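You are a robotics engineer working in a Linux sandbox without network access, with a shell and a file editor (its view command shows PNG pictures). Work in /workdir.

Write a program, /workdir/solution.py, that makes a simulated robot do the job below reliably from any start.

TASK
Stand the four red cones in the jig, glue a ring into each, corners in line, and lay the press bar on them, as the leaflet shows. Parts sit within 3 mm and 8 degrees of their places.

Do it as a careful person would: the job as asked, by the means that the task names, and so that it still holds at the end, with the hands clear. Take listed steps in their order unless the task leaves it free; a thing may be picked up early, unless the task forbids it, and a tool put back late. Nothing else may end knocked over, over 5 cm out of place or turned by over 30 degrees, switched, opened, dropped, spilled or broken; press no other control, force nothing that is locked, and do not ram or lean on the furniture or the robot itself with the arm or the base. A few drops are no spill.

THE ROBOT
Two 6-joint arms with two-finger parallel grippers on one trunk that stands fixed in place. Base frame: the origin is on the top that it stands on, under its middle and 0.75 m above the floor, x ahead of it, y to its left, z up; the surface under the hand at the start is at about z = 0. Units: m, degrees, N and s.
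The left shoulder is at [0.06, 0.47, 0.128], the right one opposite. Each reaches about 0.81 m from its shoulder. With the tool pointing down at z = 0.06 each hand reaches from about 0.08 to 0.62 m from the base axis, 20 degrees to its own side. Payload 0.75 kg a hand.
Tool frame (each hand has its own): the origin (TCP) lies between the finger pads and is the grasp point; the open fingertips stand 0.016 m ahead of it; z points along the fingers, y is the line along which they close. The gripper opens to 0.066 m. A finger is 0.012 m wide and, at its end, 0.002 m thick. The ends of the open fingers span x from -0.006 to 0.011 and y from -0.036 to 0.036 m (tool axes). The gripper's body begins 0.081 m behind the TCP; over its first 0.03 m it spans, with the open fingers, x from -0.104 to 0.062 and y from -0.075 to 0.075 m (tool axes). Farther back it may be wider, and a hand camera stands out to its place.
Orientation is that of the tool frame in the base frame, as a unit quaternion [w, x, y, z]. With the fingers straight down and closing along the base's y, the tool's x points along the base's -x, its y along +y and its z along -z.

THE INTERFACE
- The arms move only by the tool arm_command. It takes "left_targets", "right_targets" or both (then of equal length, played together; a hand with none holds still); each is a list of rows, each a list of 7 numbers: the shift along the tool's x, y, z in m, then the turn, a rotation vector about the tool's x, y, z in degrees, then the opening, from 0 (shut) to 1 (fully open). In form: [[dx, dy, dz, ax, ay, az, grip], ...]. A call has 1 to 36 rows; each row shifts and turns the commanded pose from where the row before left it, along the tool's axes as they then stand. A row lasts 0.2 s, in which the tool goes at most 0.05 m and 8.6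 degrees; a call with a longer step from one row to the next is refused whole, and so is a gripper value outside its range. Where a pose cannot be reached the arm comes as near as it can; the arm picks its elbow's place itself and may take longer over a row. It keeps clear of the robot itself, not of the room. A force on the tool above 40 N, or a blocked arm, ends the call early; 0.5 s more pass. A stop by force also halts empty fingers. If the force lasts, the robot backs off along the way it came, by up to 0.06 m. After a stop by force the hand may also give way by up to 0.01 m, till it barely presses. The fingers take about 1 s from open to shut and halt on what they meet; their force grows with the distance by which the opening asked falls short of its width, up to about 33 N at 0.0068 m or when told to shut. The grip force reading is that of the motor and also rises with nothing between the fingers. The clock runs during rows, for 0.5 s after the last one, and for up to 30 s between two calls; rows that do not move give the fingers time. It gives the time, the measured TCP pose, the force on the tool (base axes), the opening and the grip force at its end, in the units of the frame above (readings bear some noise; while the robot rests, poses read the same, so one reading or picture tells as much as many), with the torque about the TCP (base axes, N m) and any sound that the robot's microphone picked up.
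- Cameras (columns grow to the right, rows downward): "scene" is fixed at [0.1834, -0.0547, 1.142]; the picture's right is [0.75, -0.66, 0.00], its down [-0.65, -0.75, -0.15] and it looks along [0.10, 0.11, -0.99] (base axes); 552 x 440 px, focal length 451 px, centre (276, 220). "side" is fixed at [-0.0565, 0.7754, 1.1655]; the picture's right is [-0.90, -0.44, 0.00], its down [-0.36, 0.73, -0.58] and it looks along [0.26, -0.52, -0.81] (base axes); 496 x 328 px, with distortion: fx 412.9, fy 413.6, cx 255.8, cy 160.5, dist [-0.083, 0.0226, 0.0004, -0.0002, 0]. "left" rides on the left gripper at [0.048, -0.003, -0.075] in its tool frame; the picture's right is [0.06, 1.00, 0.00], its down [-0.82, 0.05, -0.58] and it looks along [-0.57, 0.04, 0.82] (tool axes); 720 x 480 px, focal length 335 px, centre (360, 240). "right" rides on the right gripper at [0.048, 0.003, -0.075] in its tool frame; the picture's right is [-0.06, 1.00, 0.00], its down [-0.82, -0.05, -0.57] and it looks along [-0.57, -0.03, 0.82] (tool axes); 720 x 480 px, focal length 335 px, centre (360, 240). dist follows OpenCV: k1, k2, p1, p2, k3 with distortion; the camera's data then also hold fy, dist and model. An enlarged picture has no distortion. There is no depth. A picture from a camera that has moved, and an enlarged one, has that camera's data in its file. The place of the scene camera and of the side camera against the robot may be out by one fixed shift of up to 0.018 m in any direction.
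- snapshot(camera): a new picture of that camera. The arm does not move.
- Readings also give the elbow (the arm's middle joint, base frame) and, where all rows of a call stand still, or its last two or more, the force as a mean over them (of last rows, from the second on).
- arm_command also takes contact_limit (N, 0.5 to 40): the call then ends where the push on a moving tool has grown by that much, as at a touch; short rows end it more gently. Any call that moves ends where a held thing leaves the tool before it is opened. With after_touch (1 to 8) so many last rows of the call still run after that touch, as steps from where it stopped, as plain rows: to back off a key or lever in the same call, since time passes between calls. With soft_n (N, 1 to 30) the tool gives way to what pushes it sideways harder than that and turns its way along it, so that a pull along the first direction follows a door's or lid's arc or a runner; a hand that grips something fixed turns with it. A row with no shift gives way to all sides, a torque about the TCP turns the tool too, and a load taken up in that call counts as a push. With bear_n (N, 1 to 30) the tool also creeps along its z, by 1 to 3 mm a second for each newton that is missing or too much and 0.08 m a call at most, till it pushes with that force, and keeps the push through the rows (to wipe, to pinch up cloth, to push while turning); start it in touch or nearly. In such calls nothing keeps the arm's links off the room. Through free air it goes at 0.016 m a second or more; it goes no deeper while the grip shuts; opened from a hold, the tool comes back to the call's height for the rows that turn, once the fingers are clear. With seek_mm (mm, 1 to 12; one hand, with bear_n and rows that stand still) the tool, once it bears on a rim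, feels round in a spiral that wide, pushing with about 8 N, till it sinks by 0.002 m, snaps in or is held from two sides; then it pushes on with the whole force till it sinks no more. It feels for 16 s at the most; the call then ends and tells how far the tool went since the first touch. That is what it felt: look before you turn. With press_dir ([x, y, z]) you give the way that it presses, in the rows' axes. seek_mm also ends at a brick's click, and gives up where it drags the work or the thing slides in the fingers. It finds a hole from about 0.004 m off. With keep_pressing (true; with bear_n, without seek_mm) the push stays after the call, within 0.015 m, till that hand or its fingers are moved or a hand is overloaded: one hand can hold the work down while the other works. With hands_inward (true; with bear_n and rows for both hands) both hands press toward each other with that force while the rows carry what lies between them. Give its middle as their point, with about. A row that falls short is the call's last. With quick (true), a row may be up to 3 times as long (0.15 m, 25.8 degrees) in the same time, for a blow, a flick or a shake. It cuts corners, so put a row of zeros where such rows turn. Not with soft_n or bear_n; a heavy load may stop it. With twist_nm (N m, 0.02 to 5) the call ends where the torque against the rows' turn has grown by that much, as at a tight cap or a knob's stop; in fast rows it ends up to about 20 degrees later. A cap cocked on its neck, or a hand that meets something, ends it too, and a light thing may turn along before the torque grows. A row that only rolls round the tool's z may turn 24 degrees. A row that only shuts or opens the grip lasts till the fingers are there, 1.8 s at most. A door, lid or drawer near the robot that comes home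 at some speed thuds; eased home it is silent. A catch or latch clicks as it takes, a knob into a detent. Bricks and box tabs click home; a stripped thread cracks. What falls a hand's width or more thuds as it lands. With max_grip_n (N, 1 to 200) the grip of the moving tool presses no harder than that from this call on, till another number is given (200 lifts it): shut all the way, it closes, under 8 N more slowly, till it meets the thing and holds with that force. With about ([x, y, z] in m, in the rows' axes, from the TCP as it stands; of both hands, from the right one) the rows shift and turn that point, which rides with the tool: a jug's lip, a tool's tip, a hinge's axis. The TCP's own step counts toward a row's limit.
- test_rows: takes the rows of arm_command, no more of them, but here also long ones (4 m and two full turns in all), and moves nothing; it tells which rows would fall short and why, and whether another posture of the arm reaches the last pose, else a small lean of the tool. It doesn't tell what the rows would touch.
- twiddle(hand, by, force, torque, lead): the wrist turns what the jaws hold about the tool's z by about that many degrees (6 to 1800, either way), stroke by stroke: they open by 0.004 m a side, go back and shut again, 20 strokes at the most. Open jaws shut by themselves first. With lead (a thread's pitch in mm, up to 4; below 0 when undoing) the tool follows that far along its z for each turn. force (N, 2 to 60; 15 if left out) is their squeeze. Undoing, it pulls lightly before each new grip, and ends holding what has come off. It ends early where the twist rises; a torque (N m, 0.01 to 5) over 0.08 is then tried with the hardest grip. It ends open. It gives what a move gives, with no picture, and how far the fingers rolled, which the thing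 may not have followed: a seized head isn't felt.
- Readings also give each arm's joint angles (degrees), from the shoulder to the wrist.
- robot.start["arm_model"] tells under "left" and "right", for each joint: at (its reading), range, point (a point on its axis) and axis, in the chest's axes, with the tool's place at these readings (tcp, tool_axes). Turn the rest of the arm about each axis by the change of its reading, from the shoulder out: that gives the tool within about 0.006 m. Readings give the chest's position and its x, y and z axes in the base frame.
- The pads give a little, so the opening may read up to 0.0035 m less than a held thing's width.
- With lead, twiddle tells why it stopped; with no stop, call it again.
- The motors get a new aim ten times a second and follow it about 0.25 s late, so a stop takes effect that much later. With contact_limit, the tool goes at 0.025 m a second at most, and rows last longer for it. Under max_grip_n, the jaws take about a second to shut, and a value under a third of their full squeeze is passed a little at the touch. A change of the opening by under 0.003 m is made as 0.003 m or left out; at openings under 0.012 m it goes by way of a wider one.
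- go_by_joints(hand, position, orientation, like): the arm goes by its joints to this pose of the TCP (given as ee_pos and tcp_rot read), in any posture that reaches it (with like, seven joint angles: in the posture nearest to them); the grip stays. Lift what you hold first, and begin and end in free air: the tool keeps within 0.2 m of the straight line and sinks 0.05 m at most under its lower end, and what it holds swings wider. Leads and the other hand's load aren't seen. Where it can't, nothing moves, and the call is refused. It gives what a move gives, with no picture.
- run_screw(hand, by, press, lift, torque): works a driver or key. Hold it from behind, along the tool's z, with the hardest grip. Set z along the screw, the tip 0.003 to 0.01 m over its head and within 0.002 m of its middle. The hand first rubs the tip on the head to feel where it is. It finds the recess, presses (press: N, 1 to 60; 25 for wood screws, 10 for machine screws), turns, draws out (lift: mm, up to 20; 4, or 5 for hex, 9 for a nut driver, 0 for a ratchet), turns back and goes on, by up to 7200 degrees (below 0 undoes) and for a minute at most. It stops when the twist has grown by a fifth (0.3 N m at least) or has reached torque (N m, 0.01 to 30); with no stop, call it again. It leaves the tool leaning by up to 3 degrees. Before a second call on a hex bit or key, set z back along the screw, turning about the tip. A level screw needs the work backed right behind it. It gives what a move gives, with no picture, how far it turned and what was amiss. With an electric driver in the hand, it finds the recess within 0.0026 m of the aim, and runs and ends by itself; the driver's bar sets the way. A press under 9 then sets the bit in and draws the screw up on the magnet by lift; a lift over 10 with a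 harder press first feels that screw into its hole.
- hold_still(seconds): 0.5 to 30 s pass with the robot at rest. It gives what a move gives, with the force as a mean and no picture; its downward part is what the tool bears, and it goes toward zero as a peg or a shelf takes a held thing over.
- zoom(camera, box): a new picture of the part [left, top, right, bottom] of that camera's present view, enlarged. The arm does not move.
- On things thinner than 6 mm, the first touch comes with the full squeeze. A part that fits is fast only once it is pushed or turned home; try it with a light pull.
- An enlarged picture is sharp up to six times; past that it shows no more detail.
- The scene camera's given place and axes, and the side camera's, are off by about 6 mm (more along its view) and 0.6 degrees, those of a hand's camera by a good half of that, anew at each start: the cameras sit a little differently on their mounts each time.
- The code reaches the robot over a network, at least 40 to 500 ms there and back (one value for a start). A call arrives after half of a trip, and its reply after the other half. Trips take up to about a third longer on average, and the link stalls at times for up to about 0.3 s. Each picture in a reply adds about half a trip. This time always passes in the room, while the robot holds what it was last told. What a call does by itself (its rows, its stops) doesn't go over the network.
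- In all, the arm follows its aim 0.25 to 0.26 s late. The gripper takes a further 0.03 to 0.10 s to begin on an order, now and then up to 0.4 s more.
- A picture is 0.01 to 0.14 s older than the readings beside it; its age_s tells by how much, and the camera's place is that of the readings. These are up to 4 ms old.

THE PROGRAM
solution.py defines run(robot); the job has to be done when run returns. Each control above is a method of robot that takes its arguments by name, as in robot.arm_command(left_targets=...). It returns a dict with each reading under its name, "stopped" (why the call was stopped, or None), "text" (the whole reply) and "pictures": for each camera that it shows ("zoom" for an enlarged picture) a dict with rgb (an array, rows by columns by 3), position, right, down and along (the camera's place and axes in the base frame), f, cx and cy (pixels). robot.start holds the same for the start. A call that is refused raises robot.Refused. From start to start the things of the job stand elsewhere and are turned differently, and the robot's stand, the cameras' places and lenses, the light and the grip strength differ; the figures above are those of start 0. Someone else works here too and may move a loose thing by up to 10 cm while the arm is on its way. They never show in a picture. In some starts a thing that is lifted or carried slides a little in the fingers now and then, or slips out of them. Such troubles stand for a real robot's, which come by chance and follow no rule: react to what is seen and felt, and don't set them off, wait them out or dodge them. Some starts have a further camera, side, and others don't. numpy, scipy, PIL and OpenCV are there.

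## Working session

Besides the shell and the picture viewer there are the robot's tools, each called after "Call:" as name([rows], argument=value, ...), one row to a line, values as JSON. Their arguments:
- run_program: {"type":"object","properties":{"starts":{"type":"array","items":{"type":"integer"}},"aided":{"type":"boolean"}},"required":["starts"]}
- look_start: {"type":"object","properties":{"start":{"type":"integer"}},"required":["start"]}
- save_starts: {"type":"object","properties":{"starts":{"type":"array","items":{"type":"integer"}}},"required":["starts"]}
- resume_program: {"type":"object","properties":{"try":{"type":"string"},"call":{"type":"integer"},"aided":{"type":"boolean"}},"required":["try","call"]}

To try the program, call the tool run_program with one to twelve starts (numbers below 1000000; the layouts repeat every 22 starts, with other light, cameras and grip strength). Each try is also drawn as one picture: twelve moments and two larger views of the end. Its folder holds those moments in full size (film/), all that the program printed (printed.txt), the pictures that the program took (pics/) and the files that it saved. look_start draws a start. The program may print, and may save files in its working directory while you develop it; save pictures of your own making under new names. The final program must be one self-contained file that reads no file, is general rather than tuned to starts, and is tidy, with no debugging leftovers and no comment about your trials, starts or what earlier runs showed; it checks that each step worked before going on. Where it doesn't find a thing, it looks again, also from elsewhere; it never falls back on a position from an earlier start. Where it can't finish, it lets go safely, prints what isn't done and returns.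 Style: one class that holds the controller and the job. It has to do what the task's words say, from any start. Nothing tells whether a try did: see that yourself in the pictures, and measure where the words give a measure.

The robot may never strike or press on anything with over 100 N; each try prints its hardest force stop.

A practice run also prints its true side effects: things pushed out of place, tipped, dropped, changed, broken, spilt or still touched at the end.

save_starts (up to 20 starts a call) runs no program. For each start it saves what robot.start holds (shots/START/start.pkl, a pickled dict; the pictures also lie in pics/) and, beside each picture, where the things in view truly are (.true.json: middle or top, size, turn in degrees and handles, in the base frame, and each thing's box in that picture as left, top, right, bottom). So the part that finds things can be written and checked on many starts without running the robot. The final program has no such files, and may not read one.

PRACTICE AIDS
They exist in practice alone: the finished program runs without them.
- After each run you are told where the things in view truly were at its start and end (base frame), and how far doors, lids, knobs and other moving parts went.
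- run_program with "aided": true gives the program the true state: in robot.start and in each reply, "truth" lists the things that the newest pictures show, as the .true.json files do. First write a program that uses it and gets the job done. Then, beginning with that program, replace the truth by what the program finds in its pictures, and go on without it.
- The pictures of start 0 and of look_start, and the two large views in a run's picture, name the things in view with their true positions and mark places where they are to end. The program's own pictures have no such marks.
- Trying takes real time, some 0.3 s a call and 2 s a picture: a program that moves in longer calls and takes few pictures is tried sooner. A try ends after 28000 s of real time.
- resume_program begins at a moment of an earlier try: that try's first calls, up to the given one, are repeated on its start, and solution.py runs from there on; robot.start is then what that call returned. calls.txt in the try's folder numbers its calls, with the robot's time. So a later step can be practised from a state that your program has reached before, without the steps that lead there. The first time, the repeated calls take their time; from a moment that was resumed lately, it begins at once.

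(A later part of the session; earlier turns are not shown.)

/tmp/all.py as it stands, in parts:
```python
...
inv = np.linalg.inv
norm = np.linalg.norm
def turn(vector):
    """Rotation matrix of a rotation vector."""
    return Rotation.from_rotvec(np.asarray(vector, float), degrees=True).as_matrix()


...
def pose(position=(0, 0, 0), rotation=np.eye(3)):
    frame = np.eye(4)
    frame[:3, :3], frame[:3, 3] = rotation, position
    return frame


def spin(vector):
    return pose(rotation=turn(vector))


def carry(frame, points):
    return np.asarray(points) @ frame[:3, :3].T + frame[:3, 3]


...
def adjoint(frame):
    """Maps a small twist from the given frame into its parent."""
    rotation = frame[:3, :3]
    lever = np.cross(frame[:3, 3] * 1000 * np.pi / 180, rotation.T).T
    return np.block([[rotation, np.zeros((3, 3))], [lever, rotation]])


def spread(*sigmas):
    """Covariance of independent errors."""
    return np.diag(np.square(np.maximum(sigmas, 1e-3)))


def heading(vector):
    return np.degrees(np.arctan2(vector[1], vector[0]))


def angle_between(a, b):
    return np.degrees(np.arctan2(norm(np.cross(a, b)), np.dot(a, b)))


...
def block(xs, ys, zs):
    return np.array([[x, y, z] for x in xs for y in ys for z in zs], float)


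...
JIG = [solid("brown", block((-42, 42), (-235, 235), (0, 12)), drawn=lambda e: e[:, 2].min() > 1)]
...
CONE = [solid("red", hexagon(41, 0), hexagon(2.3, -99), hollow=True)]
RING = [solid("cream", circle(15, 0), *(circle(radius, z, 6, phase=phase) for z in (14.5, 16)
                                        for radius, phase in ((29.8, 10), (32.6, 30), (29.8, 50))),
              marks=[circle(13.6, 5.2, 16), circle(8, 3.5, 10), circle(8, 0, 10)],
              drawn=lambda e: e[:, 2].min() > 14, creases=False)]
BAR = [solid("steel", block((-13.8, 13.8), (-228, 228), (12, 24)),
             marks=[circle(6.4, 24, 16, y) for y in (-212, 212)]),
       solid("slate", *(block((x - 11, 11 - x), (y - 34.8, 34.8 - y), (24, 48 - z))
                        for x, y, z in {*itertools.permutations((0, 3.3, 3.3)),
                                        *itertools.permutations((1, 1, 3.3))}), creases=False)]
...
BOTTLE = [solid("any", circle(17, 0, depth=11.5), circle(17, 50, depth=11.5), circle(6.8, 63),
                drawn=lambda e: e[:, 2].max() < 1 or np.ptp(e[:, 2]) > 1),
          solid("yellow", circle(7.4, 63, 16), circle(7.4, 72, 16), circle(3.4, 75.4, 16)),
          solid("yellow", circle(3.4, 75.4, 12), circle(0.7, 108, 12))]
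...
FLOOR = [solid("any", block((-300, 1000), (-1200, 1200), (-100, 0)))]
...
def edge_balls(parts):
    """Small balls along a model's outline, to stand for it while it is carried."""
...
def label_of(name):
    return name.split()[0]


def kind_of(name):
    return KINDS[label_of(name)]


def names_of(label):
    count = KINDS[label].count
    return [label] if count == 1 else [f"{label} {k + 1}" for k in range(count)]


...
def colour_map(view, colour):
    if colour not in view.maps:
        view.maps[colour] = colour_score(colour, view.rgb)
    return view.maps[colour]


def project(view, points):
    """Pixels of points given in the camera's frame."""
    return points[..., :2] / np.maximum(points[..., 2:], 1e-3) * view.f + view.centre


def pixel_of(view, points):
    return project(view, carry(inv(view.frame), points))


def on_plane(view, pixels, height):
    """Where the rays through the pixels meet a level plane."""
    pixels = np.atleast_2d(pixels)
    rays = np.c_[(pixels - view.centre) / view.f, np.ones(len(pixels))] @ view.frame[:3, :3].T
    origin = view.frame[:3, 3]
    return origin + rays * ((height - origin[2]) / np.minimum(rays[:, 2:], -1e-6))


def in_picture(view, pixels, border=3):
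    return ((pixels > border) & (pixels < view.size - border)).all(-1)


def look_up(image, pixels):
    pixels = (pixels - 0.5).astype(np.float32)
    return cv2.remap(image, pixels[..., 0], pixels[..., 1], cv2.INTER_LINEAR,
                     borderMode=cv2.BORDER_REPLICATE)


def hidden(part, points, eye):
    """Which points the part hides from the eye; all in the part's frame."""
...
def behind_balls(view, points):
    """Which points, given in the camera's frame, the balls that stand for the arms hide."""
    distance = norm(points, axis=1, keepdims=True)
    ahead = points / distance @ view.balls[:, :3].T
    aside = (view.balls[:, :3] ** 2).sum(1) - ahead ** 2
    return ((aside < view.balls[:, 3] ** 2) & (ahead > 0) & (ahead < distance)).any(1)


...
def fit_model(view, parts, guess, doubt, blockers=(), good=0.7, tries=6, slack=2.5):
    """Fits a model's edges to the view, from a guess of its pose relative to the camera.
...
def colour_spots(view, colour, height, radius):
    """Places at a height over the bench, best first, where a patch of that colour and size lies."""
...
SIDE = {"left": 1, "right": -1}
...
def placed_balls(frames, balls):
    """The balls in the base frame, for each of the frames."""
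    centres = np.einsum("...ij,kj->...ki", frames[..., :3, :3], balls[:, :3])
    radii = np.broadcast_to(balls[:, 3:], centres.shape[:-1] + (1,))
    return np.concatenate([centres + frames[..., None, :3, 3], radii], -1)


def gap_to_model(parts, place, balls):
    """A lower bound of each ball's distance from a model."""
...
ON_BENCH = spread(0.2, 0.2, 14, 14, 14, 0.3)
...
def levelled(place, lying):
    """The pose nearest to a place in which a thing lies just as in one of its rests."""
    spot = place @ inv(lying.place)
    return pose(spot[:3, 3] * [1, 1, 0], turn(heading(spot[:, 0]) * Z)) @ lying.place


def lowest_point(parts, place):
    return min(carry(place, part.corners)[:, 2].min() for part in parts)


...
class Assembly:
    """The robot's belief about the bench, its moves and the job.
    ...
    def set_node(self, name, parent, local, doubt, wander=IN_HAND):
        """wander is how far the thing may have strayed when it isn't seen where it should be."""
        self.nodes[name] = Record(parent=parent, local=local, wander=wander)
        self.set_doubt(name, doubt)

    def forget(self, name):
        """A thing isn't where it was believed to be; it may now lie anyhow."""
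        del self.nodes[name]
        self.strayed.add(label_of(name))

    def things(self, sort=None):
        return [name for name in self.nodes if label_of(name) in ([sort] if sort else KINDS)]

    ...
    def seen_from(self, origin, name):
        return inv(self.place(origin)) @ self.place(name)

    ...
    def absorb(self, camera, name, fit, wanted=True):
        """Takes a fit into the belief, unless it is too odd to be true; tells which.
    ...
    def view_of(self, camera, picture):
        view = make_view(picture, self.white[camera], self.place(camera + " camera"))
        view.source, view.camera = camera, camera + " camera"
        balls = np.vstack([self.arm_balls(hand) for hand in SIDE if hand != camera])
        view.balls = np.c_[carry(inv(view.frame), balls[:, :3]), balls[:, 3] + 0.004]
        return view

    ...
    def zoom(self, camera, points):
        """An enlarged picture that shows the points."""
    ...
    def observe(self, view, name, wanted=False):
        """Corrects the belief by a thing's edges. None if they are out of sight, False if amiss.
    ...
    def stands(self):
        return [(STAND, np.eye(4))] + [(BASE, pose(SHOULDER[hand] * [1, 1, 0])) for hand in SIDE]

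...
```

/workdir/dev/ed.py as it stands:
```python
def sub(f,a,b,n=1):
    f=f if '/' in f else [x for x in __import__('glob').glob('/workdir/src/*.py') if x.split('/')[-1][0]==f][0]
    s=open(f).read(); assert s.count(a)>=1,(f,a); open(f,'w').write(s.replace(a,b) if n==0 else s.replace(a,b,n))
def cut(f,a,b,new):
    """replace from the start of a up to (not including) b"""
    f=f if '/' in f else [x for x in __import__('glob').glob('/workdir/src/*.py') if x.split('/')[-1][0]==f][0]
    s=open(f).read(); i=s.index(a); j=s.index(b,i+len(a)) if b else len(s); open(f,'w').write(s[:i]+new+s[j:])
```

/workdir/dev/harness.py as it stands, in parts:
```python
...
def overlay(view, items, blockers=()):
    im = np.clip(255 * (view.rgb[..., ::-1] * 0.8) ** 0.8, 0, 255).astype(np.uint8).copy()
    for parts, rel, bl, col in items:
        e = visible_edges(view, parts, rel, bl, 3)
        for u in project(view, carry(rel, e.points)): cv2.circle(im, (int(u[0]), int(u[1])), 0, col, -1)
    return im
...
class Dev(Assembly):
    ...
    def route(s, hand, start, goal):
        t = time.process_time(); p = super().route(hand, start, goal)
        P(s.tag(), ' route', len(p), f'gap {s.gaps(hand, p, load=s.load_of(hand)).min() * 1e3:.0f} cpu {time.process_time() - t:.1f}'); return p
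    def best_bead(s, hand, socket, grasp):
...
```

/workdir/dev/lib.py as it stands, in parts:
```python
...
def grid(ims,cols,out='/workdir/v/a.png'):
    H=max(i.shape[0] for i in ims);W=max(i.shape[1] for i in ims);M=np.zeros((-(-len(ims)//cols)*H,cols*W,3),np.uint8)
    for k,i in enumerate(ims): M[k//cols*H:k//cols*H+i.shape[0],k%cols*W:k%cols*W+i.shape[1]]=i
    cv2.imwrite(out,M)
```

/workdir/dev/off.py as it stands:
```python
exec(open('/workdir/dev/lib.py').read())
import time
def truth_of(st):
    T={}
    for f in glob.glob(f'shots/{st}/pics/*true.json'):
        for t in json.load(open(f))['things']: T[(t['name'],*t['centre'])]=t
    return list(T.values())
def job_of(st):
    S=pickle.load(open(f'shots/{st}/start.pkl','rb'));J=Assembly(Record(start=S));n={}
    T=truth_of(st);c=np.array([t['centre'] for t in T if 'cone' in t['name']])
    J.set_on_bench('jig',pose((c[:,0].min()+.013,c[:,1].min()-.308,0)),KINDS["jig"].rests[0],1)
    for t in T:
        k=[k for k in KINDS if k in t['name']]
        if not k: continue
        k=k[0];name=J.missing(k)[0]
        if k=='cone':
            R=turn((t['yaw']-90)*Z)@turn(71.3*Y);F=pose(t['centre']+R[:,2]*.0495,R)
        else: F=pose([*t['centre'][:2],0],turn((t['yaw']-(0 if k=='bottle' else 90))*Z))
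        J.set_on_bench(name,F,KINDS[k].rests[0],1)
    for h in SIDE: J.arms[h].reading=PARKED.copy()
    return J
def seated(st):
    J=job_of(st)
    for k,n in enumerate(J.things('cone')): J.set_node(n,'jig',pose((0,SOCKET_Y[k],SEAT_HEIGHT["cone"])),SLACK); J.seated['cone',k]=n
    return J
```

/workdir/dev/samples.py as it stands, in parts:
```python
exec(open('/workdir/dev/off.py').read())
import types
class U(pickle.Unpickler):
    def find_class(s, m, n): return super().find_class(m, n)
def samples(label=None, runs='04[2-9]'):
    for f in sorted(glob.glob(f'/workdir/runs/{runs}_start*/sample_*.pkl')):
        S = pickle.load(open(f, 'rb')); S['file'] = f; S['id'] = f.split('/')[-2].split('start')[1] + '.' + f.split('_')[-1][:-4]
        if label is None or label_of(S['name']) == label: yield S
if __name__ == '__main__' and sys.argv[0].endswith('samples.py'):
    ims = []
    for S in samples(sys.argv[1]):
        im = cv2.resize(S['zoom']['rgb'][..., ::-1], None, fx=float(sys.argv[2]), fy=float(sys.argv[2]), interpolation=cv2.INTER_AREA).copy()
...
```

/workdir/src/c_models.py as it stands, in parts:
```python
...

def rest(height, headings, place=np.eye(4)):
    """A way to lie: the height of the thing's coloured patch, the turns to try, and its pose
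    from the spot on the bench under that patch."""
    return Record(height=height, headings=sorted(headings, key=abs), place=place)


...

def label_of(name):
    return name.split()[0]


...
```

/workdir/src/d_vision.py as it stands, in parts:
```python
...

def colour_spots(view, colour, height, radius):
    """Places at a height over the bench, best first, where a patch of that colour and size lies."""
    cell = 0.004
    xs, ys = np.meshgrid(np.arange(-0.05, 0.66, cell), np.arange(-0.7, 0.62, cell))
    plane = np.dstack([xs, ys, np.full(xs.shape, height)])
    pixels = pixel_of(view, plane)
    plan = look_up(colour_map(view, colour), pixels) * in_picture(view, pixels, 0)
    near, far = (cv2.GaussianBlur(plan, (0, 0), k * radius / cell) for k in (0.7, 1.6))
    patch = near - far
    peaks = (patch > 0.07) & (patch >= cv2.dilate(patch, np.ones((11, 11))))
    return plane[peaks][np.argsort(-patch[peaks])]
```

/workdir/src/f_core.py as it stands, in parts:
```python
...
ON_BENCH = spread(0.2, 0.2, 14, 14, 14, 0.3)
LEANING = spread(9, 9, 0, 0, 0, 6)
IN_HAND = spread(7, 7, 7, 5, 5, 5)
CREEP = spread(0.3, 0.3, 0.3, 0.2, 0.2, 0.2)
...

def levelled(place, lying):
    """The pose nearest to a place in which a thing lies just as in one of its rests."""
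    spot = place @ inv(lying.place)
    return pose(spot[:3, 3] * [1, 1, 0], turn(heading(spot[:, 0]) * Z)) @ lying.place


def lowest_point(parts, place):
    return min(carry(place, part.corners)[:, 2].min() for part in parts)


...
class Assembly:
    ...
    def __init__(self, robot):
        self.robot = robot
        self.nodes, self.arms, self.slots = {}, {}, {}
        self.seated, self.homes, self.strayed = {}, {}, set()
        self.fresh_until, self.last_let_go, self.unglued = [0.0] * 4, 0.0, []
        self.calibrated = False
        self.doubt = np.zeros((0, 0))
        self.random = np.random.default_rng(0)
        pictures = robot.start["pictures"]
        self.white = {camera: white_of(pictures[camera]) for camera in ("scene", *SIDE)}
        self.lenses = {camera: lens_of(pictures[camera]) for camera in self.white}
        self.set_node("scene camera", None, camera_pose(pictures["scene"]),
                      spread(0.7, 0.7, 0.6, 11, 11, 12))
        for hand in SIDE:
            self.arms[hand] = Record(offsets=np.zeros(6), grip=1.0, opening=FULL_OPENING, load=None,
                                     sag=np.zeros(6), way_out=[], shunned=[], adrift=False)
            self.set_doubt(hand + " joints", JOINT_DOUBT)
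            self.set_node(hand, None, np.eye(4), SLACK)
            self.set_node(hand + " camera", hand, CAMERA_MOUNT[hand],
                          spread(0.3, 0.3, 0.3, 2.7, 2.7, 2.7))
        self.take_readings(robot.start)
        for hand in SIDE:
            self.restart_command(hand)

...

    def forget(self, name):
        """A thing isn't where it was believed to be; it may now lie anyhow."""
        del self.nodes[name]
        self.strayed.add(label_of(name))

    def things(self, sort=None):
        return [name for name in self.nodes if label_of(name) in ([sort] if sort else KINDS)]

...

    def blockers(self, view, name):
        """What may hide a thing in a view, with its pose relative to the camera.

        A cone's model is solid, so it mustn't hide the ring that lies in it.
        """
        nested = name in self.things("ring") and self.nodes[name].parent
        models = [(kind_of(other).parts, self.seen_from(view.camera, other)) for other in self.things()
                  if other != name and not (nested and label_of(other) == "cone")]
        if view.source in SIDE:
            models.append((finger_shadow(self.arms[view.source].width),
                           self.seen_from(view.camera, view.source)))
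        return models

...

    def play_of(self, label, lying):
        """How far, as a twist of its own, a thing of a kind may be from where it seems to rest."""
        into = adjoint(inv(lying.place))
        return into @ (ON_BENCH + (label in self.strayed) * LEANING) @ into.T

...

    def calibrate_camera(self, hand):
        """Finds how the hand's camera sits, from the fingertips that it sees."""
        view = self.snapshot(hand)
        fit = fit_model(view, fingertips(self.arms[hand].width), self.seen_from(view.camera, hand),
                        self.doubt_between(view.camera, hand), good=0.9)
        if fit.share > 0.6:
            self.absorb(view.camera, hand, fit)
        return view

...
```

```bash
cd /workdir && cp -r src src_v4 && cat > /tmp/e1.py <<'EOF'
exec(open('/workdir/dev/ed.py').read())
cut('c','def rest(height','def label_of', '''def tumbles(rolls, patches):
    """Poses of a thing whose axis may point anywhere, from its coloured patches on that axis."""
    return [spin(yaw * Z) @ spin(tilt * Y) @ spin(roll * Z) @ pose(-patch * Z)
            for tilt, roll, patch in itertools.product(range(0, 181, 30), rolls, patches)
            for yaw in np.linspace(0, 360, round(1 + 11 * np.sin(np.radians(tilt))), endpoint=False)]


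def kind(parts, count, patch, headings, rest=np.eye(4), tumbled=(), usual=0.75, least=30,
         rough=0.004, vague=(0,) * 6):
    """A sort of thing, which shows as a patch of a colour, a radius and a height.

    rest is its usual pose from the spot on the bench under that patch, to be tried at the headings;
    tumbled are the poses to try after a fall. usual is the share of its edges that a good fit finds;
    a view must show at least so many points of them. rough is the share by which its distance,
    judged by its size, may be out, and vague a twist of it that the scene camera can't tell.
    """
    return Record(parts=parts, count=count, colour=patch[0], radius=patch[1], height=patch[2],
                  headings=sorted(headings, key=abs), rest=rest, tumbled=tumbled, usual=usual,
                  least=least, rough=rough, vague=vague, balls=edge_balls(parts))


KINDS = {
    "jig": kind(JIG, 1, ("blue", 0.03, 0.05), [0], pose(0.05 * Y), usual=0.7),
    "cone": kind(CONE, 4, ("red", 0.03, 0.03), range(-180, 180, 24),
                 pose((0.027, 0, 0.0336), turn(71.3 * Y)), tumbles((0, 30), [-0.03])),
    "bar": kind(BAR, 1, ("slate", 0.014, 0.045), range(-90, 90, 10), usual=0.7,
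                tumbled=[spin(yaw * Z) @ pose(-0.04 * Z) for yaw in range(-90, 90, 10)],
                vague=(0, 15, 0, -6.3, 0, 0)),
    "ring": kind(RING, 4, ("cream", 0.028, 0.015), (0, 20, 40), tumbled=tumbles((0, 30), [0.01]),
                 least=20, rough=0.015),
    "bottle": kind(BOTTLE, 1, ("yellow", 0.009, 0.055), (45, 90, 135, 180), usual=0.65,
                   tumbled=tumbles((0, 90), (0.025, 0.075)), least=10, rough=0.06),
}


''')
cut('d','def colour_spots',None,'''def colour_spots(view, sort, known=()):
    """Places over the bench, best first, where a patch like that of a sort of thing lies.

    What the things at the known places cover is left out.
    """
    image, cell = colour_map(view, sort.colour).copy(), 0.004
    for place, part in itertools.product(known, sort.parts):
        corners = carry(inv(view.frame) @ place, part.corners)
        if corners[:, 2].min() > 0.02:
            cv2.fillConvexPoly(image, cv2.convexHull(project(view, corners).astype(np.int32)), 0)
    xs, ys = np.meshgrid(np.arange(-0.05, 0.66, cell), np.arange(-0.7, 0.62, cell))
    plane = np.dstack([xs, ys, np.full(xs.shape, sort.height)])
    pixels = pixel_of(view, plane)
    plan = look_up(image, pixels) * in_picture(view, pixels, 0)
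    near, far = (cv2.GaussianBlur(plan, (0, 0), k * sort.radius / cell) for k in (0.7, 1.6))
    patch = near - far
    peaks = (patch > 0.07) & (patch >= cv2.dilate(patch, np.ones((11, 11))))
    return plane[peaks][np.argsort(-patch[peaks])]


''')
cut('f','def levelled','def lowest_point','''def levelled(label, place):
    """The pose nearest to a place in which a thing rests on the bench in its usual way."""
    rest = KINDS[label].rest
    spot = max((place @ spin(yaw * Z) @ inv(rest) for yaw in range(0, 360, 60)),
               key=lambda frame: frame[2, 2].round(6))
    return pose(spot[:3, 3] * [1, 1, 0], turn(heading(spot[:, 0]) * Z)) @ rest


def is_at_rest(label, place):
    level = levelled(label, place)
    sides = [angle_between(place[:3, 0], turn(yaw * level[:3, 2]) @ level[:3, 0]) for yaw in range(0, 360, 60)]
    return min(sides) < 12 and angle_between(place[:3, 2], level[:3, 2]) < 10 and abs(place - level)[2, 3] < 0.007


''')
sub('f','LEANING = spread(9, 9, 0, 0, 0, 6)\n','')
sub('f','''        self.seated, self.homes, self.strayed = {}, {}, set()
''','''        self.seated, self.homes, self.away, self.last_seen = {}, {}, set(), {}
''')
sub('f','        self.calibrated = False\n','        self.calibrated, self.upset = False, False\n')
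cut('f','    def forget','    def things','''    def forget(self, name):
        """A thing isn't where it was believed to be."""
        self.last_seen[label_of(name)] = self.place(name)[:3, 3]
        del self.nodes[name]

''')
cut('f','    def blockers','        if view.source in SIDE','''    def blockers(self, view, name):
        """What may hide a thing in a view, with its pose relative to the camera."""
        models = [(kind_of(other).parts, self.seen_from(view.camera, other))
                  for other in self.things() if other != name]
''')
cut('f','    def play_of','    def calibrate_camera','''    def models(self):
        """The solids that are known to stand about, each with its pose."""
        return [(kind_of(name).parts, self.place(name)) for name in self.things()] + self.stands()

    def is_free(self, view, spot):
        """Whether no known thing, and no part of the robot, lies on the line of sight to a spot."""
        return not (behind_balls(view, carry(inv(view.frame), [spot]))[0] or any(
            hidden(part, carry(inv(place), [spot]), carry(inv(place), view.frame[:3, 3]))[0]
            for parts, place in self.models() for part in parts))

    def room_round(self, balls, hollows=True):
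        """Each ball's distance from the bench and from the known solids, hollow or not."""
        return np.min([gap_to_model(parts, place, balls) for parts, place in self.models() + [(FLOOR, pose())]
                       if hollows or not parts[0].hollow], axis=0)

    def missing(self, *labels):
        return [name for label in labels for name in names_of(label) if name not in self.nodes]

    def spots(self, view, label):
        """Where the view shows patches like those of a kind that no known thing accounts for."""
        return list(colour_spots(view, KINDS[label], map(self.place, self.things(label))))

    def set_on_bench(self, name, place, looseness):
        """Believes a thing to rest at about a place, as flat as it can lie."""
        into = adjoint(inv(kind_of(name).rest))
        doubt = spread(0.2, 0.2, looseness, looseness, looseness, 0.3)
        self.set_node(name, None, levelled(label_of(name), place), into @ doubt @ into.T,
                      into @ ON_BENCH @ into.T)

    def match_resting(self, camera, label, spot):
        """The best fit, in an enlarged picture, of a thing that rests with its patch at a spot."""
        sort, into = KINDS[label], adjoint(inv(KINDS[label].rest))
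        span = 1.2 * norm(carry(sort.rest, sort.balls[:, :3]), axis=1).max()
        view = self.zoom(camera, spot + block((-span, span), (-span, span), [0]))
        blockers, fits = self.blockers(view, None), []
        doubt = into @ (ON_BENCH + spread(0.6, 0.6, 0, 0, 0, 10)) @ into.T
        for yaw in sort.headings:
            guess = inv(view.frame) @ pose(spot * [1, 1, 0], turn(yaw * Z)) @ sort.rest
            fits.append(fit_model(view, sort.parts, guess, doubt, blockers, tries=0))
            if len(fits) >= 4 and max(fit.share for fit in fits) > sort.usual:
                break
        return max(fits, key=lambda fit: fit.merit * (fit.count >= 20))

    def discover(self, view, label):
        """Adds the missing things of a kind that the view shows at rest on the bench."""
        sort, wanted, fits = KINDS[label], len(self.missing(label)), []
        spots = filter(partial(self.is_free, view), self.spots(view, label) if wanted else ())
        for spot in itertools.islice(spots, wanted + 5):
            if sum(fit.share > sort.usual for fit in fits) < wanted:
                fits.append(self.match_resting(view.source, label, spot))
        for fit in sorted(fits, key=lambda fit: -fit.merit):
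            if self.missing(label) and fit.share > 0.8 * sort.usual and fit.count >= 20:
                name, place = self.missing(label)[0], self.place(view.camera) @ fit.relative
                if self.is_free(view, carry(place @ inv(sort.rest), sort.height * Z)):
                    self.set_on_bench(name, place, 100)
                    self.absorb(view.camera, name, fit)

    def match_tumbled(self, view, label, spot):
        """The best fits of a thing that lies anyhow with its patch on the line of sight to a spot.

        It is tried as far down that line as it can lie, and on top of what the line meets.
        """
        sort, blockers, fits = KINDS[label], self.blockers(view, None), []
        line = on_plane(view, pixel_of(view, spot), np.arange(0.01, 0.2, 0.005)[:, None])
        deepest = min((point[2] for point in line if self.is_free(view, point)), default=0.2)
        top = line[self.room_round(np.c_[line, 0 * line[:, 0]]) < 0.005, 2].max(initial=0) + 0.005
        for lying in sort.tumbled:
            low, into = max(deepest, -lowest_point(sort.parts, lying)), adjoint(inv(lying))
            for height in (low, top)[:1 + (top > low + 0.015)]:
                guess = inv(view.frame) @ pose(on_plane(view, pixel_of(view, spot), height)[0]) @ lying
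                fits.append(fit_model(view, sort.parts, guess, into @ TUMBLING @ into.T, blockers, tries=0))
        fits = sorted(fits, key=lambda fit: -fit.merit * fit.count)[:8]
        fits = [fit_model(view, sort.parts, fit.relative, TUMBLING / 2, blockers, 0.9) for fit in fits if fit.count]
        return sorted(fits, key=lambda fit: -fit.merit * fit.count)

    def supported(self, view, label, fit):
        """A fit's pose, moved along the line of sight, as far as its size leaves open, to where it
        lies on something. None if it would float, or sink into the bench."""
        sort, place = KINDS[label], view.frame @ fit.relative
        sight = place[:3, 3] - view.frame[:3, 3]
        places = np.array([pose(share * sort.rough * sight) @ place for share in np.linspace(-2.5, 2.5, 41)])
        balls = placed_balls(places, sort.balls)
        if balls[0, :, 2].min() < -0.01 or self.room_round(balls[-1]).min() > 0.012:
            return None
        room = self.room_round(balls, hollows=False).min(1)
        return places[abs(room).argmin()] if room.min() < 0 < room.max() else place

    def discover_tumbled(self, view, label, spot):
        """Adds a missing thing that the view shows toward a spot, however it lies."""
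        sort, name = KINDS[label], self.missing(label)[0]
        for fit in self.match_tumbled(view, label, spot):
            place = self.supported(view, label, fit)
            if place is not None and fit.share > 0.8 * sort.usual and fit.count >= 40:
                if is_at_rest(label, place):
                    self.set_on_bench(name, place, 6)
                else:
                    self.set_node(name, None, place, spread(6, 6, 6, 4, 4, 4))
                if self.observe(view, name):
                    return
                del self.nodes[name]

''')
sub('f','IN_HAND =','TUMBLING = spread(13, 13, 13, 11, 11, 11)\nIN_HAND =')
EOF
python3 /tmp/e1.py && cat > dev/tum.py <<'EOF'
exec(open('/workdir/dev/samples.py').read())
CEN = {'cone': (0, 0, -.0495), 'ring': (0, 0, .008), 'bottle': (0, 0, .054), 'bar': (0, 0, .024)}
def restore(state):
    J = Assembly.__new__(Assembly); J.__dict__.update(state); J.away, J.last_seen, J.upset = set(), {}, True; return J
def desc(label, F, S):
    return f"err {(carry(F, CEN[label]) - S['truth']['centre']) * 1e3} tilt {angle_between(F[:3, 2], Z):.0f}/{S['truth']['tilt']}"
if __name__ == '__main__' and sys.argv[0].endswith('tum.py'):
  ims = []
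  for S in samples(sys.argv[1]):
    if 'hand' not in S or len(sys.argv) > 2 and S['id'] not in sys.argv[2:]: continue
    label = sys.argv[1]; sort = KINDS[label]; h, st, pic = S['hand']; J = restore(st); v = J.view_of(h, pic)
    t = time.process_time(); c = np.array(S['truth']['centre'])
    Js = restore(S['scene'][0]); vs = Js.view_of('scene', S['scene'][1]); ss = Js.spots(vs, label)
    sd = [round(norm(pixel_of(vs, p) - pixel_of(vs, c)) * 2.4) for p in ss]
    spots = J.spots(v, label); d = [round(norm(p - on_plane(v, pixel_of(v, c), sort.height)[0]) * 1e3) for p in spots]
    if not spots: print(S['id'], 'no spot; scene', sd); continue
    spot = spots[int(np.argmin(d))]; name = J.missing(label)[0]
    mt = J.match_tumbled; keep = []
    def m2(*a): keep.extend(mt(*a)); return keep
    J.match_tumbled = m2
    J.discover_tumbled(v, label, spot)
    f = keep[0] if keep else None
    print(S['id'], 'scene', sd[:6], 'hand', d[:5], f and f'sh {f.share:.2f} n {f.count} m {f.merit:.2f} ' + desc(label, v.frame @ f.relative, S), '=>', name in J.nodes and desc(label, J.place(name), S) + f' rest {is_at_rest(label, J.place(name))}', f'cpu {time.process_time() - t:.1f}', flush=True)
    im = overlay(v, [(sort.parts, J.seen_from(v.camera, name))] if name in J.nodes else [], 1, J.blockers(v, name)); u = pixel_of(v, c).astype(int)
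    im = cv2.copyMakeBorder(im, 200, 200, 200, 200, 0)[u[1] + 80:u[1] + 320, u[0] + 80:u[0] + 320].copy()
    if im.size: cv2.putText(im, S['id'], (3, 16), 0, .5, (255, 0, 255), 2); ims.append(im)
  grid(ims, 6, f'/workdir/v/tum_{label}.png')
EOF
export OMP_NUM_THREADS=1; (python3 dev/tum.py bottle > /tmp/b.txt 2>&1; python3 dev/tum.py cone > /tmp/c.txt 2>&1; python3 dev/tum.py bar > /tmp/bar.txt 2>&1) & python3 dev/tum.py ring > /tmp/r.txt 2>&1; wait; cat /tmp/b.txt /tmp/c.txt /tmp/bar.txt /tmp/r.txt | sed -e 's/  */ /g'
```

```text
3.0 scene [10] hand [12, 24] sh 0.84 n 57 m 0.35 err [ 13.13 2.44 -15.81] tilt 4/0 => err [ 4.22 -0.95 -0.01] tilt 0/0 rest True cpu 12.0
5.0 scene [4] hand [12, 21] sh 0.81 n 55 m 0.36 err [ 13.28 10.23 -20.73] tilt 3/0 => err [ 3. 4.47 -0.01] tilt 0/0 rest True cpu 12.0
10.0 scene [22] hand [37] sh 0.97 n 99 m 0.53 err [ 7.3 -2.32 -3.27] tilt 63/64 => err [ 7.29 -2.3 -3.25] tilt 63/64 rest False cpu 5.5
10.1 scene [93, 28] hand [144, 29, 96] sh 0.78 n 104 m 0.34 err [7.93 2.67 2.5 ] tilt 74/69 => err [7.94 2.6 2.4 ] tilt 74/69 rest False cpu 8.7
10.2 scene [145, 22, 165] hand [38, 211, 171] sh 0.87 n 103 m 0.52 err [ 6.47 -2.99 -1.31] tilt 65/71 => err [ 6.57 -0.98 -0.37] tilt 71/71 rest True cpu 7.4
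4.0 scene [23] hand [39] sh 0.93 n 108 m 0.55 err [-2.59 -5.86 -3.04] tilt 68/69 => err [-2.59 -5.89 -3.02] tilt 68/69 rest False cpu 6.0
4.1 scene [398, 20] hand [20] sh 0.85 n 111 m 0.53 err [ 1.72 -2.92 -2.37] tilt 71/71 => err [ 1.61 -2.85 -0.29] tilt 71/71 rest True cpu 9.7
4.2 scene [310, 22, 115] hand [86, 107] sh 0.87 n 101 m 0.55 err [ 33.16 -57.86 4.85] tilt 66/69 => err [ 33.2 -57.84 4.75] tilt 66/69 rest False cpu 8.7
8.0 scene [19] hand [22, 163] sh 0.97 n 85 m 0.66 err [ 0.26 -6.12 -3.32] tilt 78/79 => err [ 1.77 -7.71 -7.27] tilt 71/79 rest True cpu 6.2
8.1 scene [18, 76] hand [22, 91] sh 0.94 n 81 m 0.55 err [-0.3 -7.2 -6.24] tilt 68/69 => err [ 0.03 -7.21 -6.88] tilt 68/69 rest False cpu 8.6
8.2 scene [22, 257, 209] hand [35, 289] sh 0.85 n 99 m 0.57 err [-1.33 -8.68 -4.85] tilt 72/71 => err [-1.97 -6.37 -0.35] tilt 71/71 rest True cpu 8.6
9.1 scene [110, 22, 463] hand [29, 112] sh 0.98 n 111 m 0.57 err [ 3.98 1.88 -0.65] tilt 68/71 => err [ 3.11 2.27 -0.35] tilt 71/71 rest True cpu 5.9
9.2 scene [14, 288, 184, 281] hand [17, 205] sh 0.87 n 90 m 0.45 err [ 6.26 -1.39 -8.13] tilt 179/180 => err [ 6.35 -1.44 -8.27] tilt 179/180 rest False cpu 8.5
0.4 scene [21, 236, 472, 487, 502, 386] hand [259, 35, 104, 284, 127] sh 0.54 n 88 m 0.20 err [10.72 48.25 -6.42] tilt 27/98 => False cpu 7.4
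1.4 scene [498, 583, 83, 22, 392, 149] hand [35, 92, 214, 190, 364] sh 0.62 n 178 m 0.26 err [ 2.58 5.09 -4.52] tilt 1/0 => err [ 1.76 3.43 -0.09] tilt 0/0 rest True cpu 8.2
10.3 scene [18, 19, 546, 203, 267, 510] hand [28, 18, 111, 202, 271] sh 0.66 n 229 m 0.31 err [ 7.26 -0.12 1.99] tilt 2/0 => err [7.8 0.55 0.02] tilt 0/0 rest True cpu 9.5
13.4 scene [16, 21, 555, 227, 287, 220] hand [396, 115, 25, 111, 22] sh 0.78 n 256 m 0.36 err [ 14.94 1.44 -18.59] tilt 23/0 => err [ 5.97 -1.98 0.02] tilt 0/0 rest True cpu 8.2
2.4 scene [13, 21, 261, 189, 226, 255] hand [559, 97, 385, 423, 36] sh 0.68 n 198 m 0.28 err [ 1.46 1.62 -0.75] tilt 1/0 => err [ 1.47 1.74 -0.02] tilt 0/0 rest True cpu 8.0
3.5 scene [20, 13, 248, 195, 164, 244] hand [21, 98, 23, 123, 293] sh 0.73 n 238 m 0.39 err [ 12.75 -0.72 -19.37] tilt 23/0 => err [ 3.45 -4.16 0.03] tilt 0/0 rest True cpu 7.2
4.3 scene [19, 8, 203, 162, 181, 431] hand [18, 19, 105, 282, 430] sh 0.68 n 233 m 0.24 err [ 7.25 8.7 -19.69] tilt 3/0 => err [-2.61 -3.45 -0.01] tilt 0/0 rest True cpu 9.2
5.5 scene [19, 10, 233, 264, 205, 108] hand [29, 15, 130, 110, 267] sh 0.80 n 252 m 0.28 err [-1.18 0.94 1.89] tilt 2/0 => err [-0.81 1.35 0.03] tilt 0/0 rest True cpu 8.3
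6.4 scene [21, 13, 200, 159, 120, 252] hand [31, 16, 117, 211, 428] sh 0.82 n 280 m 0.35 err [4.35 1.35 0.56] tilt 1/0 => err [4.36 1.2 0.01] tilt 0/0 rest True cpu 8.0
7.4 scene [97, 169, 175, 230, 175, 155] hand [104, 193, 429, 264, 118] sh 0.49 n 160 m 0.12 err [ -3.05 17.87 -16. ] tilt 61/112 => False cpu 7.1
8.3 scene [10, 19, 212, 228, 200, 143] hand [22, 19, 165, 107, 128] sh 0.80 n 260 m 0.31 err [-1.48 -5.78 2.47] tilt 2/0 => err [-1.14 -5.36 0.05] tilt 0/0 rest True cpu 8.9
9.3 scene [194, 246, 20, 23, 216, 151] hand [172, 111, 110, 429, 262] sh 0.33 n 103 m 0.11 err [ 2.19 -38.75 -4.78] tilt 33/112 => False cpu 8.0
0.0 scene [1, 605, 175, 253, 546, 686] hand [4, 205] sh 1.00 n 46 m 0.61 err [-0.07 -0.3 -0.2 ] tilt 180/180 => err [-0.34 0.17 0.67] tilt 180/180 rest False cpu 3.7
0.1 scene [315, 4, 454, 383, 148, 462] hand [3] sh 1.00 n 46 m 0.64 err [1.53 0.61 1.06] tilt 179/180 => err [1.56 0.66 0.96] tilt 179/180 rest False cpu 3.8
0.2 scene [6, 358, 551, 310, 405] hand [4, 133] sh 1.00 n 62 m 0.48 err [ 0.63 -1.74 0.35] tilt 1/0 => err [ 0.76 -1.7 -0. ] tilt 0/0 rest True cpu 4.0
0.3 scene [434, 1, 369, 483, 436, 265] hand [3] sh 0.98 n 61 m 0.42 err [ 0.51 -1.65 1.09] tilt 1/0 => err [ 0.6 -0.95 0. ] tilt 0/0 rest True cpu 4.0
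1.0 scene [2, 377, 646, 373, 478, 172] hand [4, 460, 251] sh 0.97 n 61 m 0.45 err [ 1.46 1.74 -2.74] tilt 1/0 => err [ 1.31 -0.07 -0.01] tilt 0/0 rest True cpu 3.9
1.1 scene [3, 221, 405, 860, 704, 236] hand [33, 166, 303] sh 1.00 n 24 m 0.49 err [ 5.76 13.67 -8.41] tilt 69/27 => False cpu 4.1
1.2 scene [10, 200, 387, 842, 255, 248] hand [54, 15, 153, 317] sh 0.87 n 46 m 0.34 err [-3.48 -5.36 3.8 ] tilt 9/10 => err [-3.49 -5.39 3.84] tilt 9/10 rest False cpu 7.6
1.3 scene [151, 2, 158, 487, 737, 212] hand [172, 175, 11] sh 0.93 n 27 m 0.51 err [-1.23 0.7 1.96] tilt 179/180 => False cpu 3.8
13.0 scene [13, 219] hand [18] sh 0.82 n 27 m 0.41 err [ 8.25 2.65 -4.61] tilt 148/147 => False cpu 4.9
13.1 scene [521, 523] hand [3, 205] sh 1.00 n 46 m 0.61 err [ 5.72 -2.14 0.32] tilt 180/180 => err [ 5.61 -2.12 0.65] tilt 180/180 rest False cpu 3.8
13.2 scene [239, 9, 465, 430] hand [5, 467] sh 0.97 n 60 m 0.38 err [ 6.25 -0.38 0.04] tilt 1/0 => err [ 6.21 -0.37 0. ] tilt 0/0 rest True cpu 3.8
13.3 scene [9, 149, 96] hand [10, 87, 352] sh 0.91 n 42 m 0.57 err [7.63 0.39 4.09] tilt 165/167 => err [8.61 1.71 1.25] tilt 165/167 rest False cpu 3.8
2.0 scene [12, 134, 166, 240] hand [1] sh 0.89 n 41 m 0.48 err [2.02 0.89 0.85] tilt 169/168 => err [1.8 0.49 1.65] tilt 169/168 rest False cpu 5.9
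2.1 scene [5, 325, 193, 456, 163, 244] hand [5] sh 0.97 n 60 m 0.40 err [1.97 0.5 1.59] tilt 2/0 => err [2.39 0.7 0. ] tilt 0/0 rest True cpu 4.4
2.2 scene [250, 7, 114, 254, 117] hand [19, 103] sh 0.82 n 49 m 0.35 err [1.63 1.17 2.69] tilt 37/38 => err [1.61 1.03 2.99] tilt 37/38 rest False cpu 8.2
2.3 scene [5, 83, 196, 290, 276, 145] hand [97, 3, 295] sh 1.00 n 46 m 0.56 err [2.07 0.57 1.6 ] tilt 179/180 => err [2.18 0.56 1.22] tilt 179/180 rest False cpu 3.7
3.1 scene [5, 542, 345, 380, 634, 294] hand [5] sh 0.98 n 62 m 0.38 err [ 4.56 -1.93 -0.77] tilt 0/0 => err [ 4.49 -2.38 -0. ] tilt 0/0 rest True cpu 4.0
3.2 scene [7, 335, 472, 415, 419, 968] hand [5, 242] sh 0.97 n 60 m 0.49 err [ 2.2 -2.41 -1.57] tilt 0/0 => err [ 1.49 -2.76 -0. ] tilt 0/0 rest True cpu 3.7
3.3 scene [113, 7, 336, 367, 86, 317] hand [130, 6, 97] sh 1.00 n 62 m 0.48 err [ 1.16 -2.7 -0.06] tilt 1/0 => err [ 1.24 -2.73 -0. ] tilt 0/0 rest True cpu 3.5
3.4 scene [8, 361, 339, 136, 666, 506] hand [305, 29, 126, 216, 307] sh 0.91 n 49 m 0.51 err [2.11 2.72 5.48] tilt 1/0 => err [2.11 2.7 5.47] tilt 1/0 rest False cpu 6.0
5.1 scene [3, 143, 462, 196, 602, 764] hand [8, 142] sh 0.93 n 51 m 0.39 err [-0.87 1.32 1.67] tilt 1/0 => err [-0.43 2.04 0.01] tilt 0/0 rest True cpu 4.4
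5.2 scene [3, 382, 253, 414, 396, 350] hand [7] sh 0.98 n 61 m 0.45 err [1.41 3.69 2.87] tilt 2/0 => err [2. 3.28 0. ] tilt 0/0 rest True cpu 3.6
5.3 scene [224, 2, 173, 355, 453, 98] hand [242, 6, 185] sh 0.98 n 61 m 0.44 err [-0.47 0.73 3.32] tilt 2/0 => err [0.19 1.46 0.01] tilt 0/0 rest True cpu 3.8
5.4 scene [11, 125, 465, 589, 198, 773] hand [20, 142] sh 0.73 n 36 m 0.28 err [-1.79 0.53 5.6 ] tilt 2/0 => False cpu 5.9
6.0 scene [9, 109, 850, 601, 499] hand [14, 171] sh 0.98 n 61 m 0.49 err [5.62 1.73 0.94] tilt 1/0 => err [5.6 1.71 0.98] tilt 1/0 rest False cpu 3.8
6.1 scene [99, 13, 153, 882, 510, 414] hand [135, 8] sh 0.98 n 61 m 0.49 err [ 6.95 4.05 -2.06] tilt 1/0 => err [ 6.18 3.08 -0.01] tilt 0/0 rest True cpu 3.8
6.2 scene [136, 243, 205, 14, 333, 746] hand [136, 205, 18] sh 1.00 n 34 m 0.66 err [6.61 0.08 1.22] tilt 1/0 => False cpu 3.8
6.3 scene [6, 297, 191, 231, 292, 636] hand [24, 304] sh 0.89 n 48 m 0.48 err [ 3.03 -3.96 4.86] tilt 1/0 => err [ 3.05 -3.9 4.81] tilt 1/0 rest False cpu 7.4
7.0 scene [4, 166, 274] hand [5] sh 1.00 n 60 m 0.48 err [ 2. 1.79 -0.75] tilt 1/0 => err [ 1.93 1.32 -0. ] tilt 0/0 rest True cpu 4.1
7.1 scene [202, 11, 187] hand [4] sh 0.93 n 51 m 0.41 err [ 0.94 -0.7 -3.02] tilt 25/26 => err [ 0.54 -1.22 -1.87] tilt 25/26 rest False cpu 3.8
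7.2 scene [3, 308, 94, 160] hand [4, 102, 270] sh 1.00 n 62 m 0.47 err [-1.3 -1.78 -2.32] tilt 1/0 => err [-2.25 -2.28 -0.01] tilt 0/0 rest True cpu 3.8
7.3 scene [252, 2, 135, 166, 400] hand [145, 3, 281, 188] sh 0.97 n 60 m 0.51 err [ 0.56 1.03 -1.24] tilt 2/0 => err [ 0.31 0.82 -0.01] tilt 0/0 rest True cpu 3.3
```

View /workdir/v/tum_ring.png

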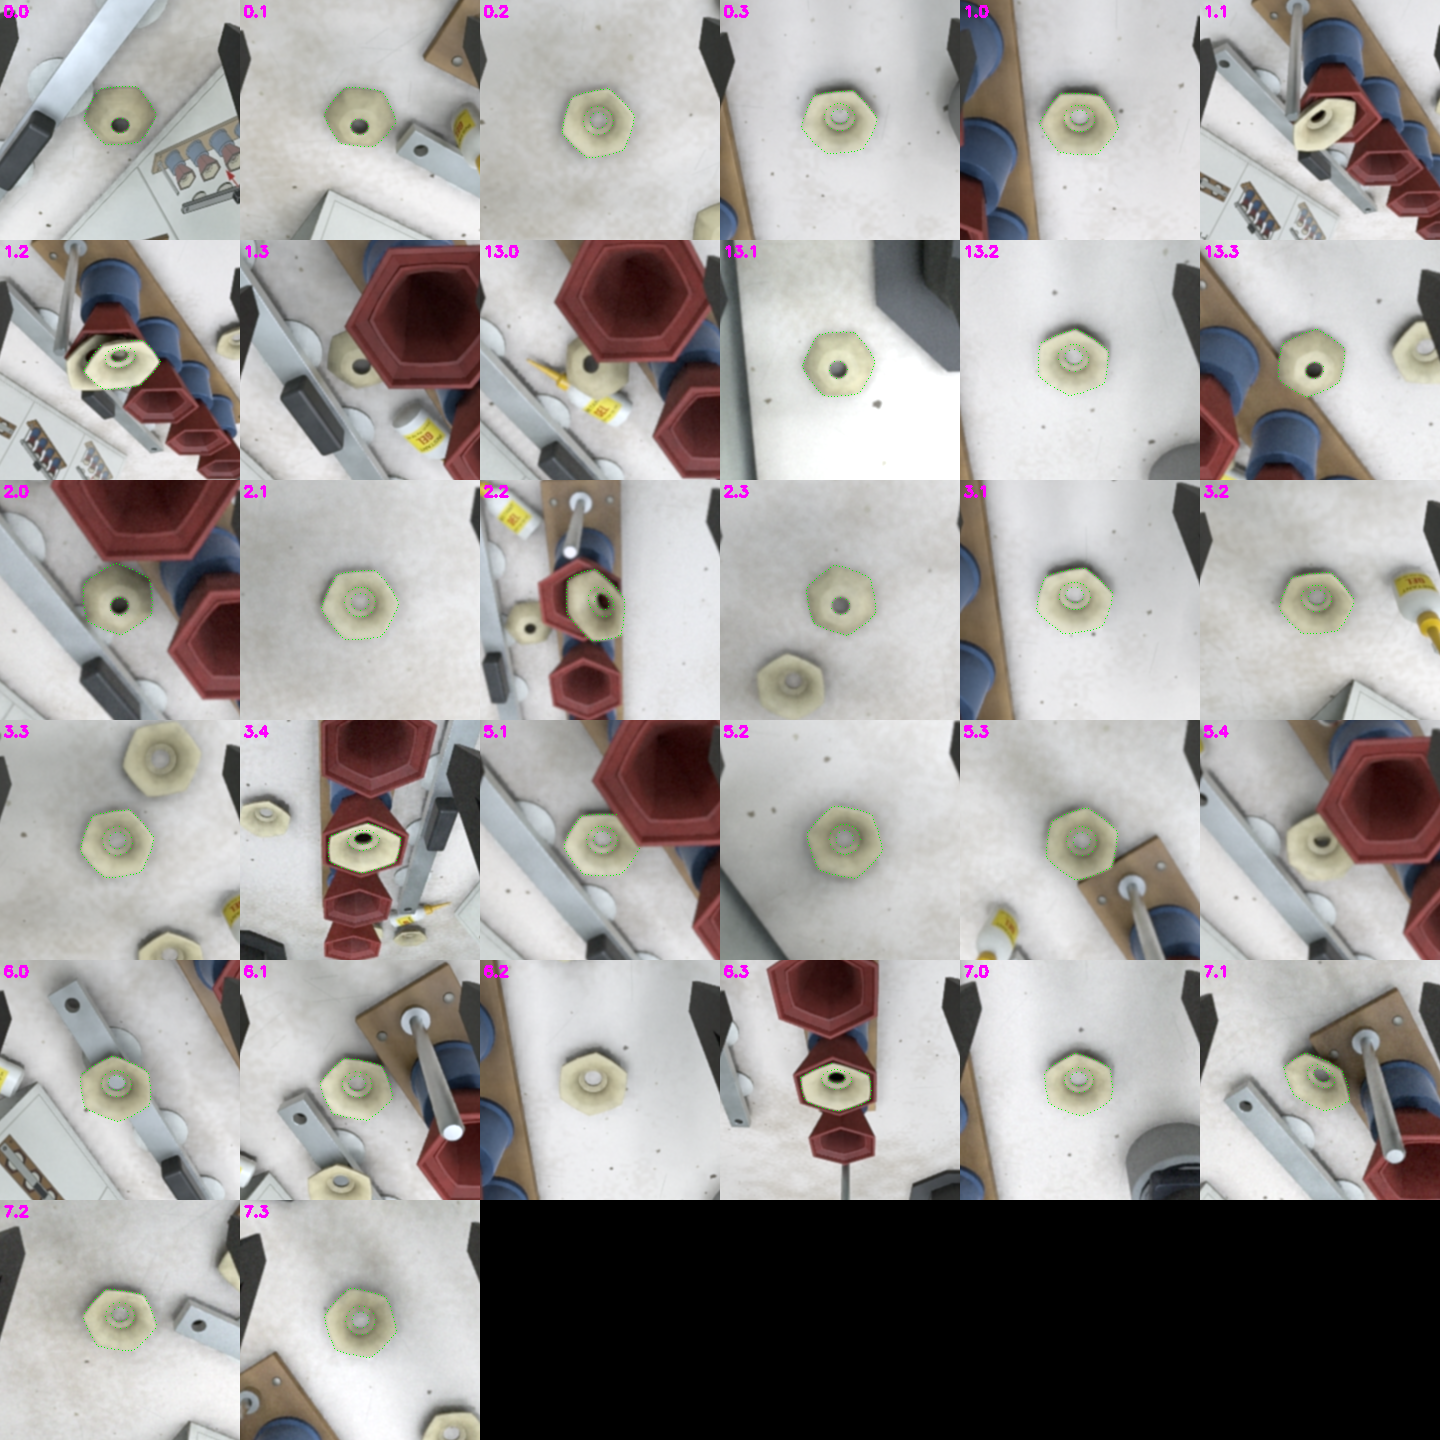

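```bash
cd /workdir && grep -h -e "LANDED.*bottle" -e "DROP bottle" runs/042_*/log.txt | sed -e 's/  */ /g'
```

```text
[115 186s] DROP bottle [ 357.06 -187.15 177.3 ] tilt 89
LANDED bottle not in view
[114 185s] DROP bottle [323.81 -68.76 242.49] tilt 142
LANDED bottle not in view
[132 194s] DROP bottle [368.57 -58.59 222.23] tilt 120
LANDED bottle not in view
[119 194s] DROP bottle [ 381.52 -206.09 193.26] tilt 102
LANDED bottle not in view
[126 181s] DROP bottle [ 360.43 -293.56 88.67] tilt 20
LANDED 0 bottle from [ 360. -294. 89.] at [ 351. -311. 54.] on jig [ 66. -277. 54.] tilt 0 yaw -54.0
[118 224s] DROP bottle [ 386.83 -264.29 81.71] tilt 13
LANDED 0 bottle from [ 387. -264. 82.] at [ 402. -268. 54.] on jig [ 119. -240. 54.] tilt 0 yaw -88.0
[119 191s] DROP bottle [ 484.01 -223.68 103.88] tilt 20
LANDED bottle not in view
[136 204s] DROP bottle [269.37 -86.68 235.89] tilt 145
LANDED bottle not in view
```

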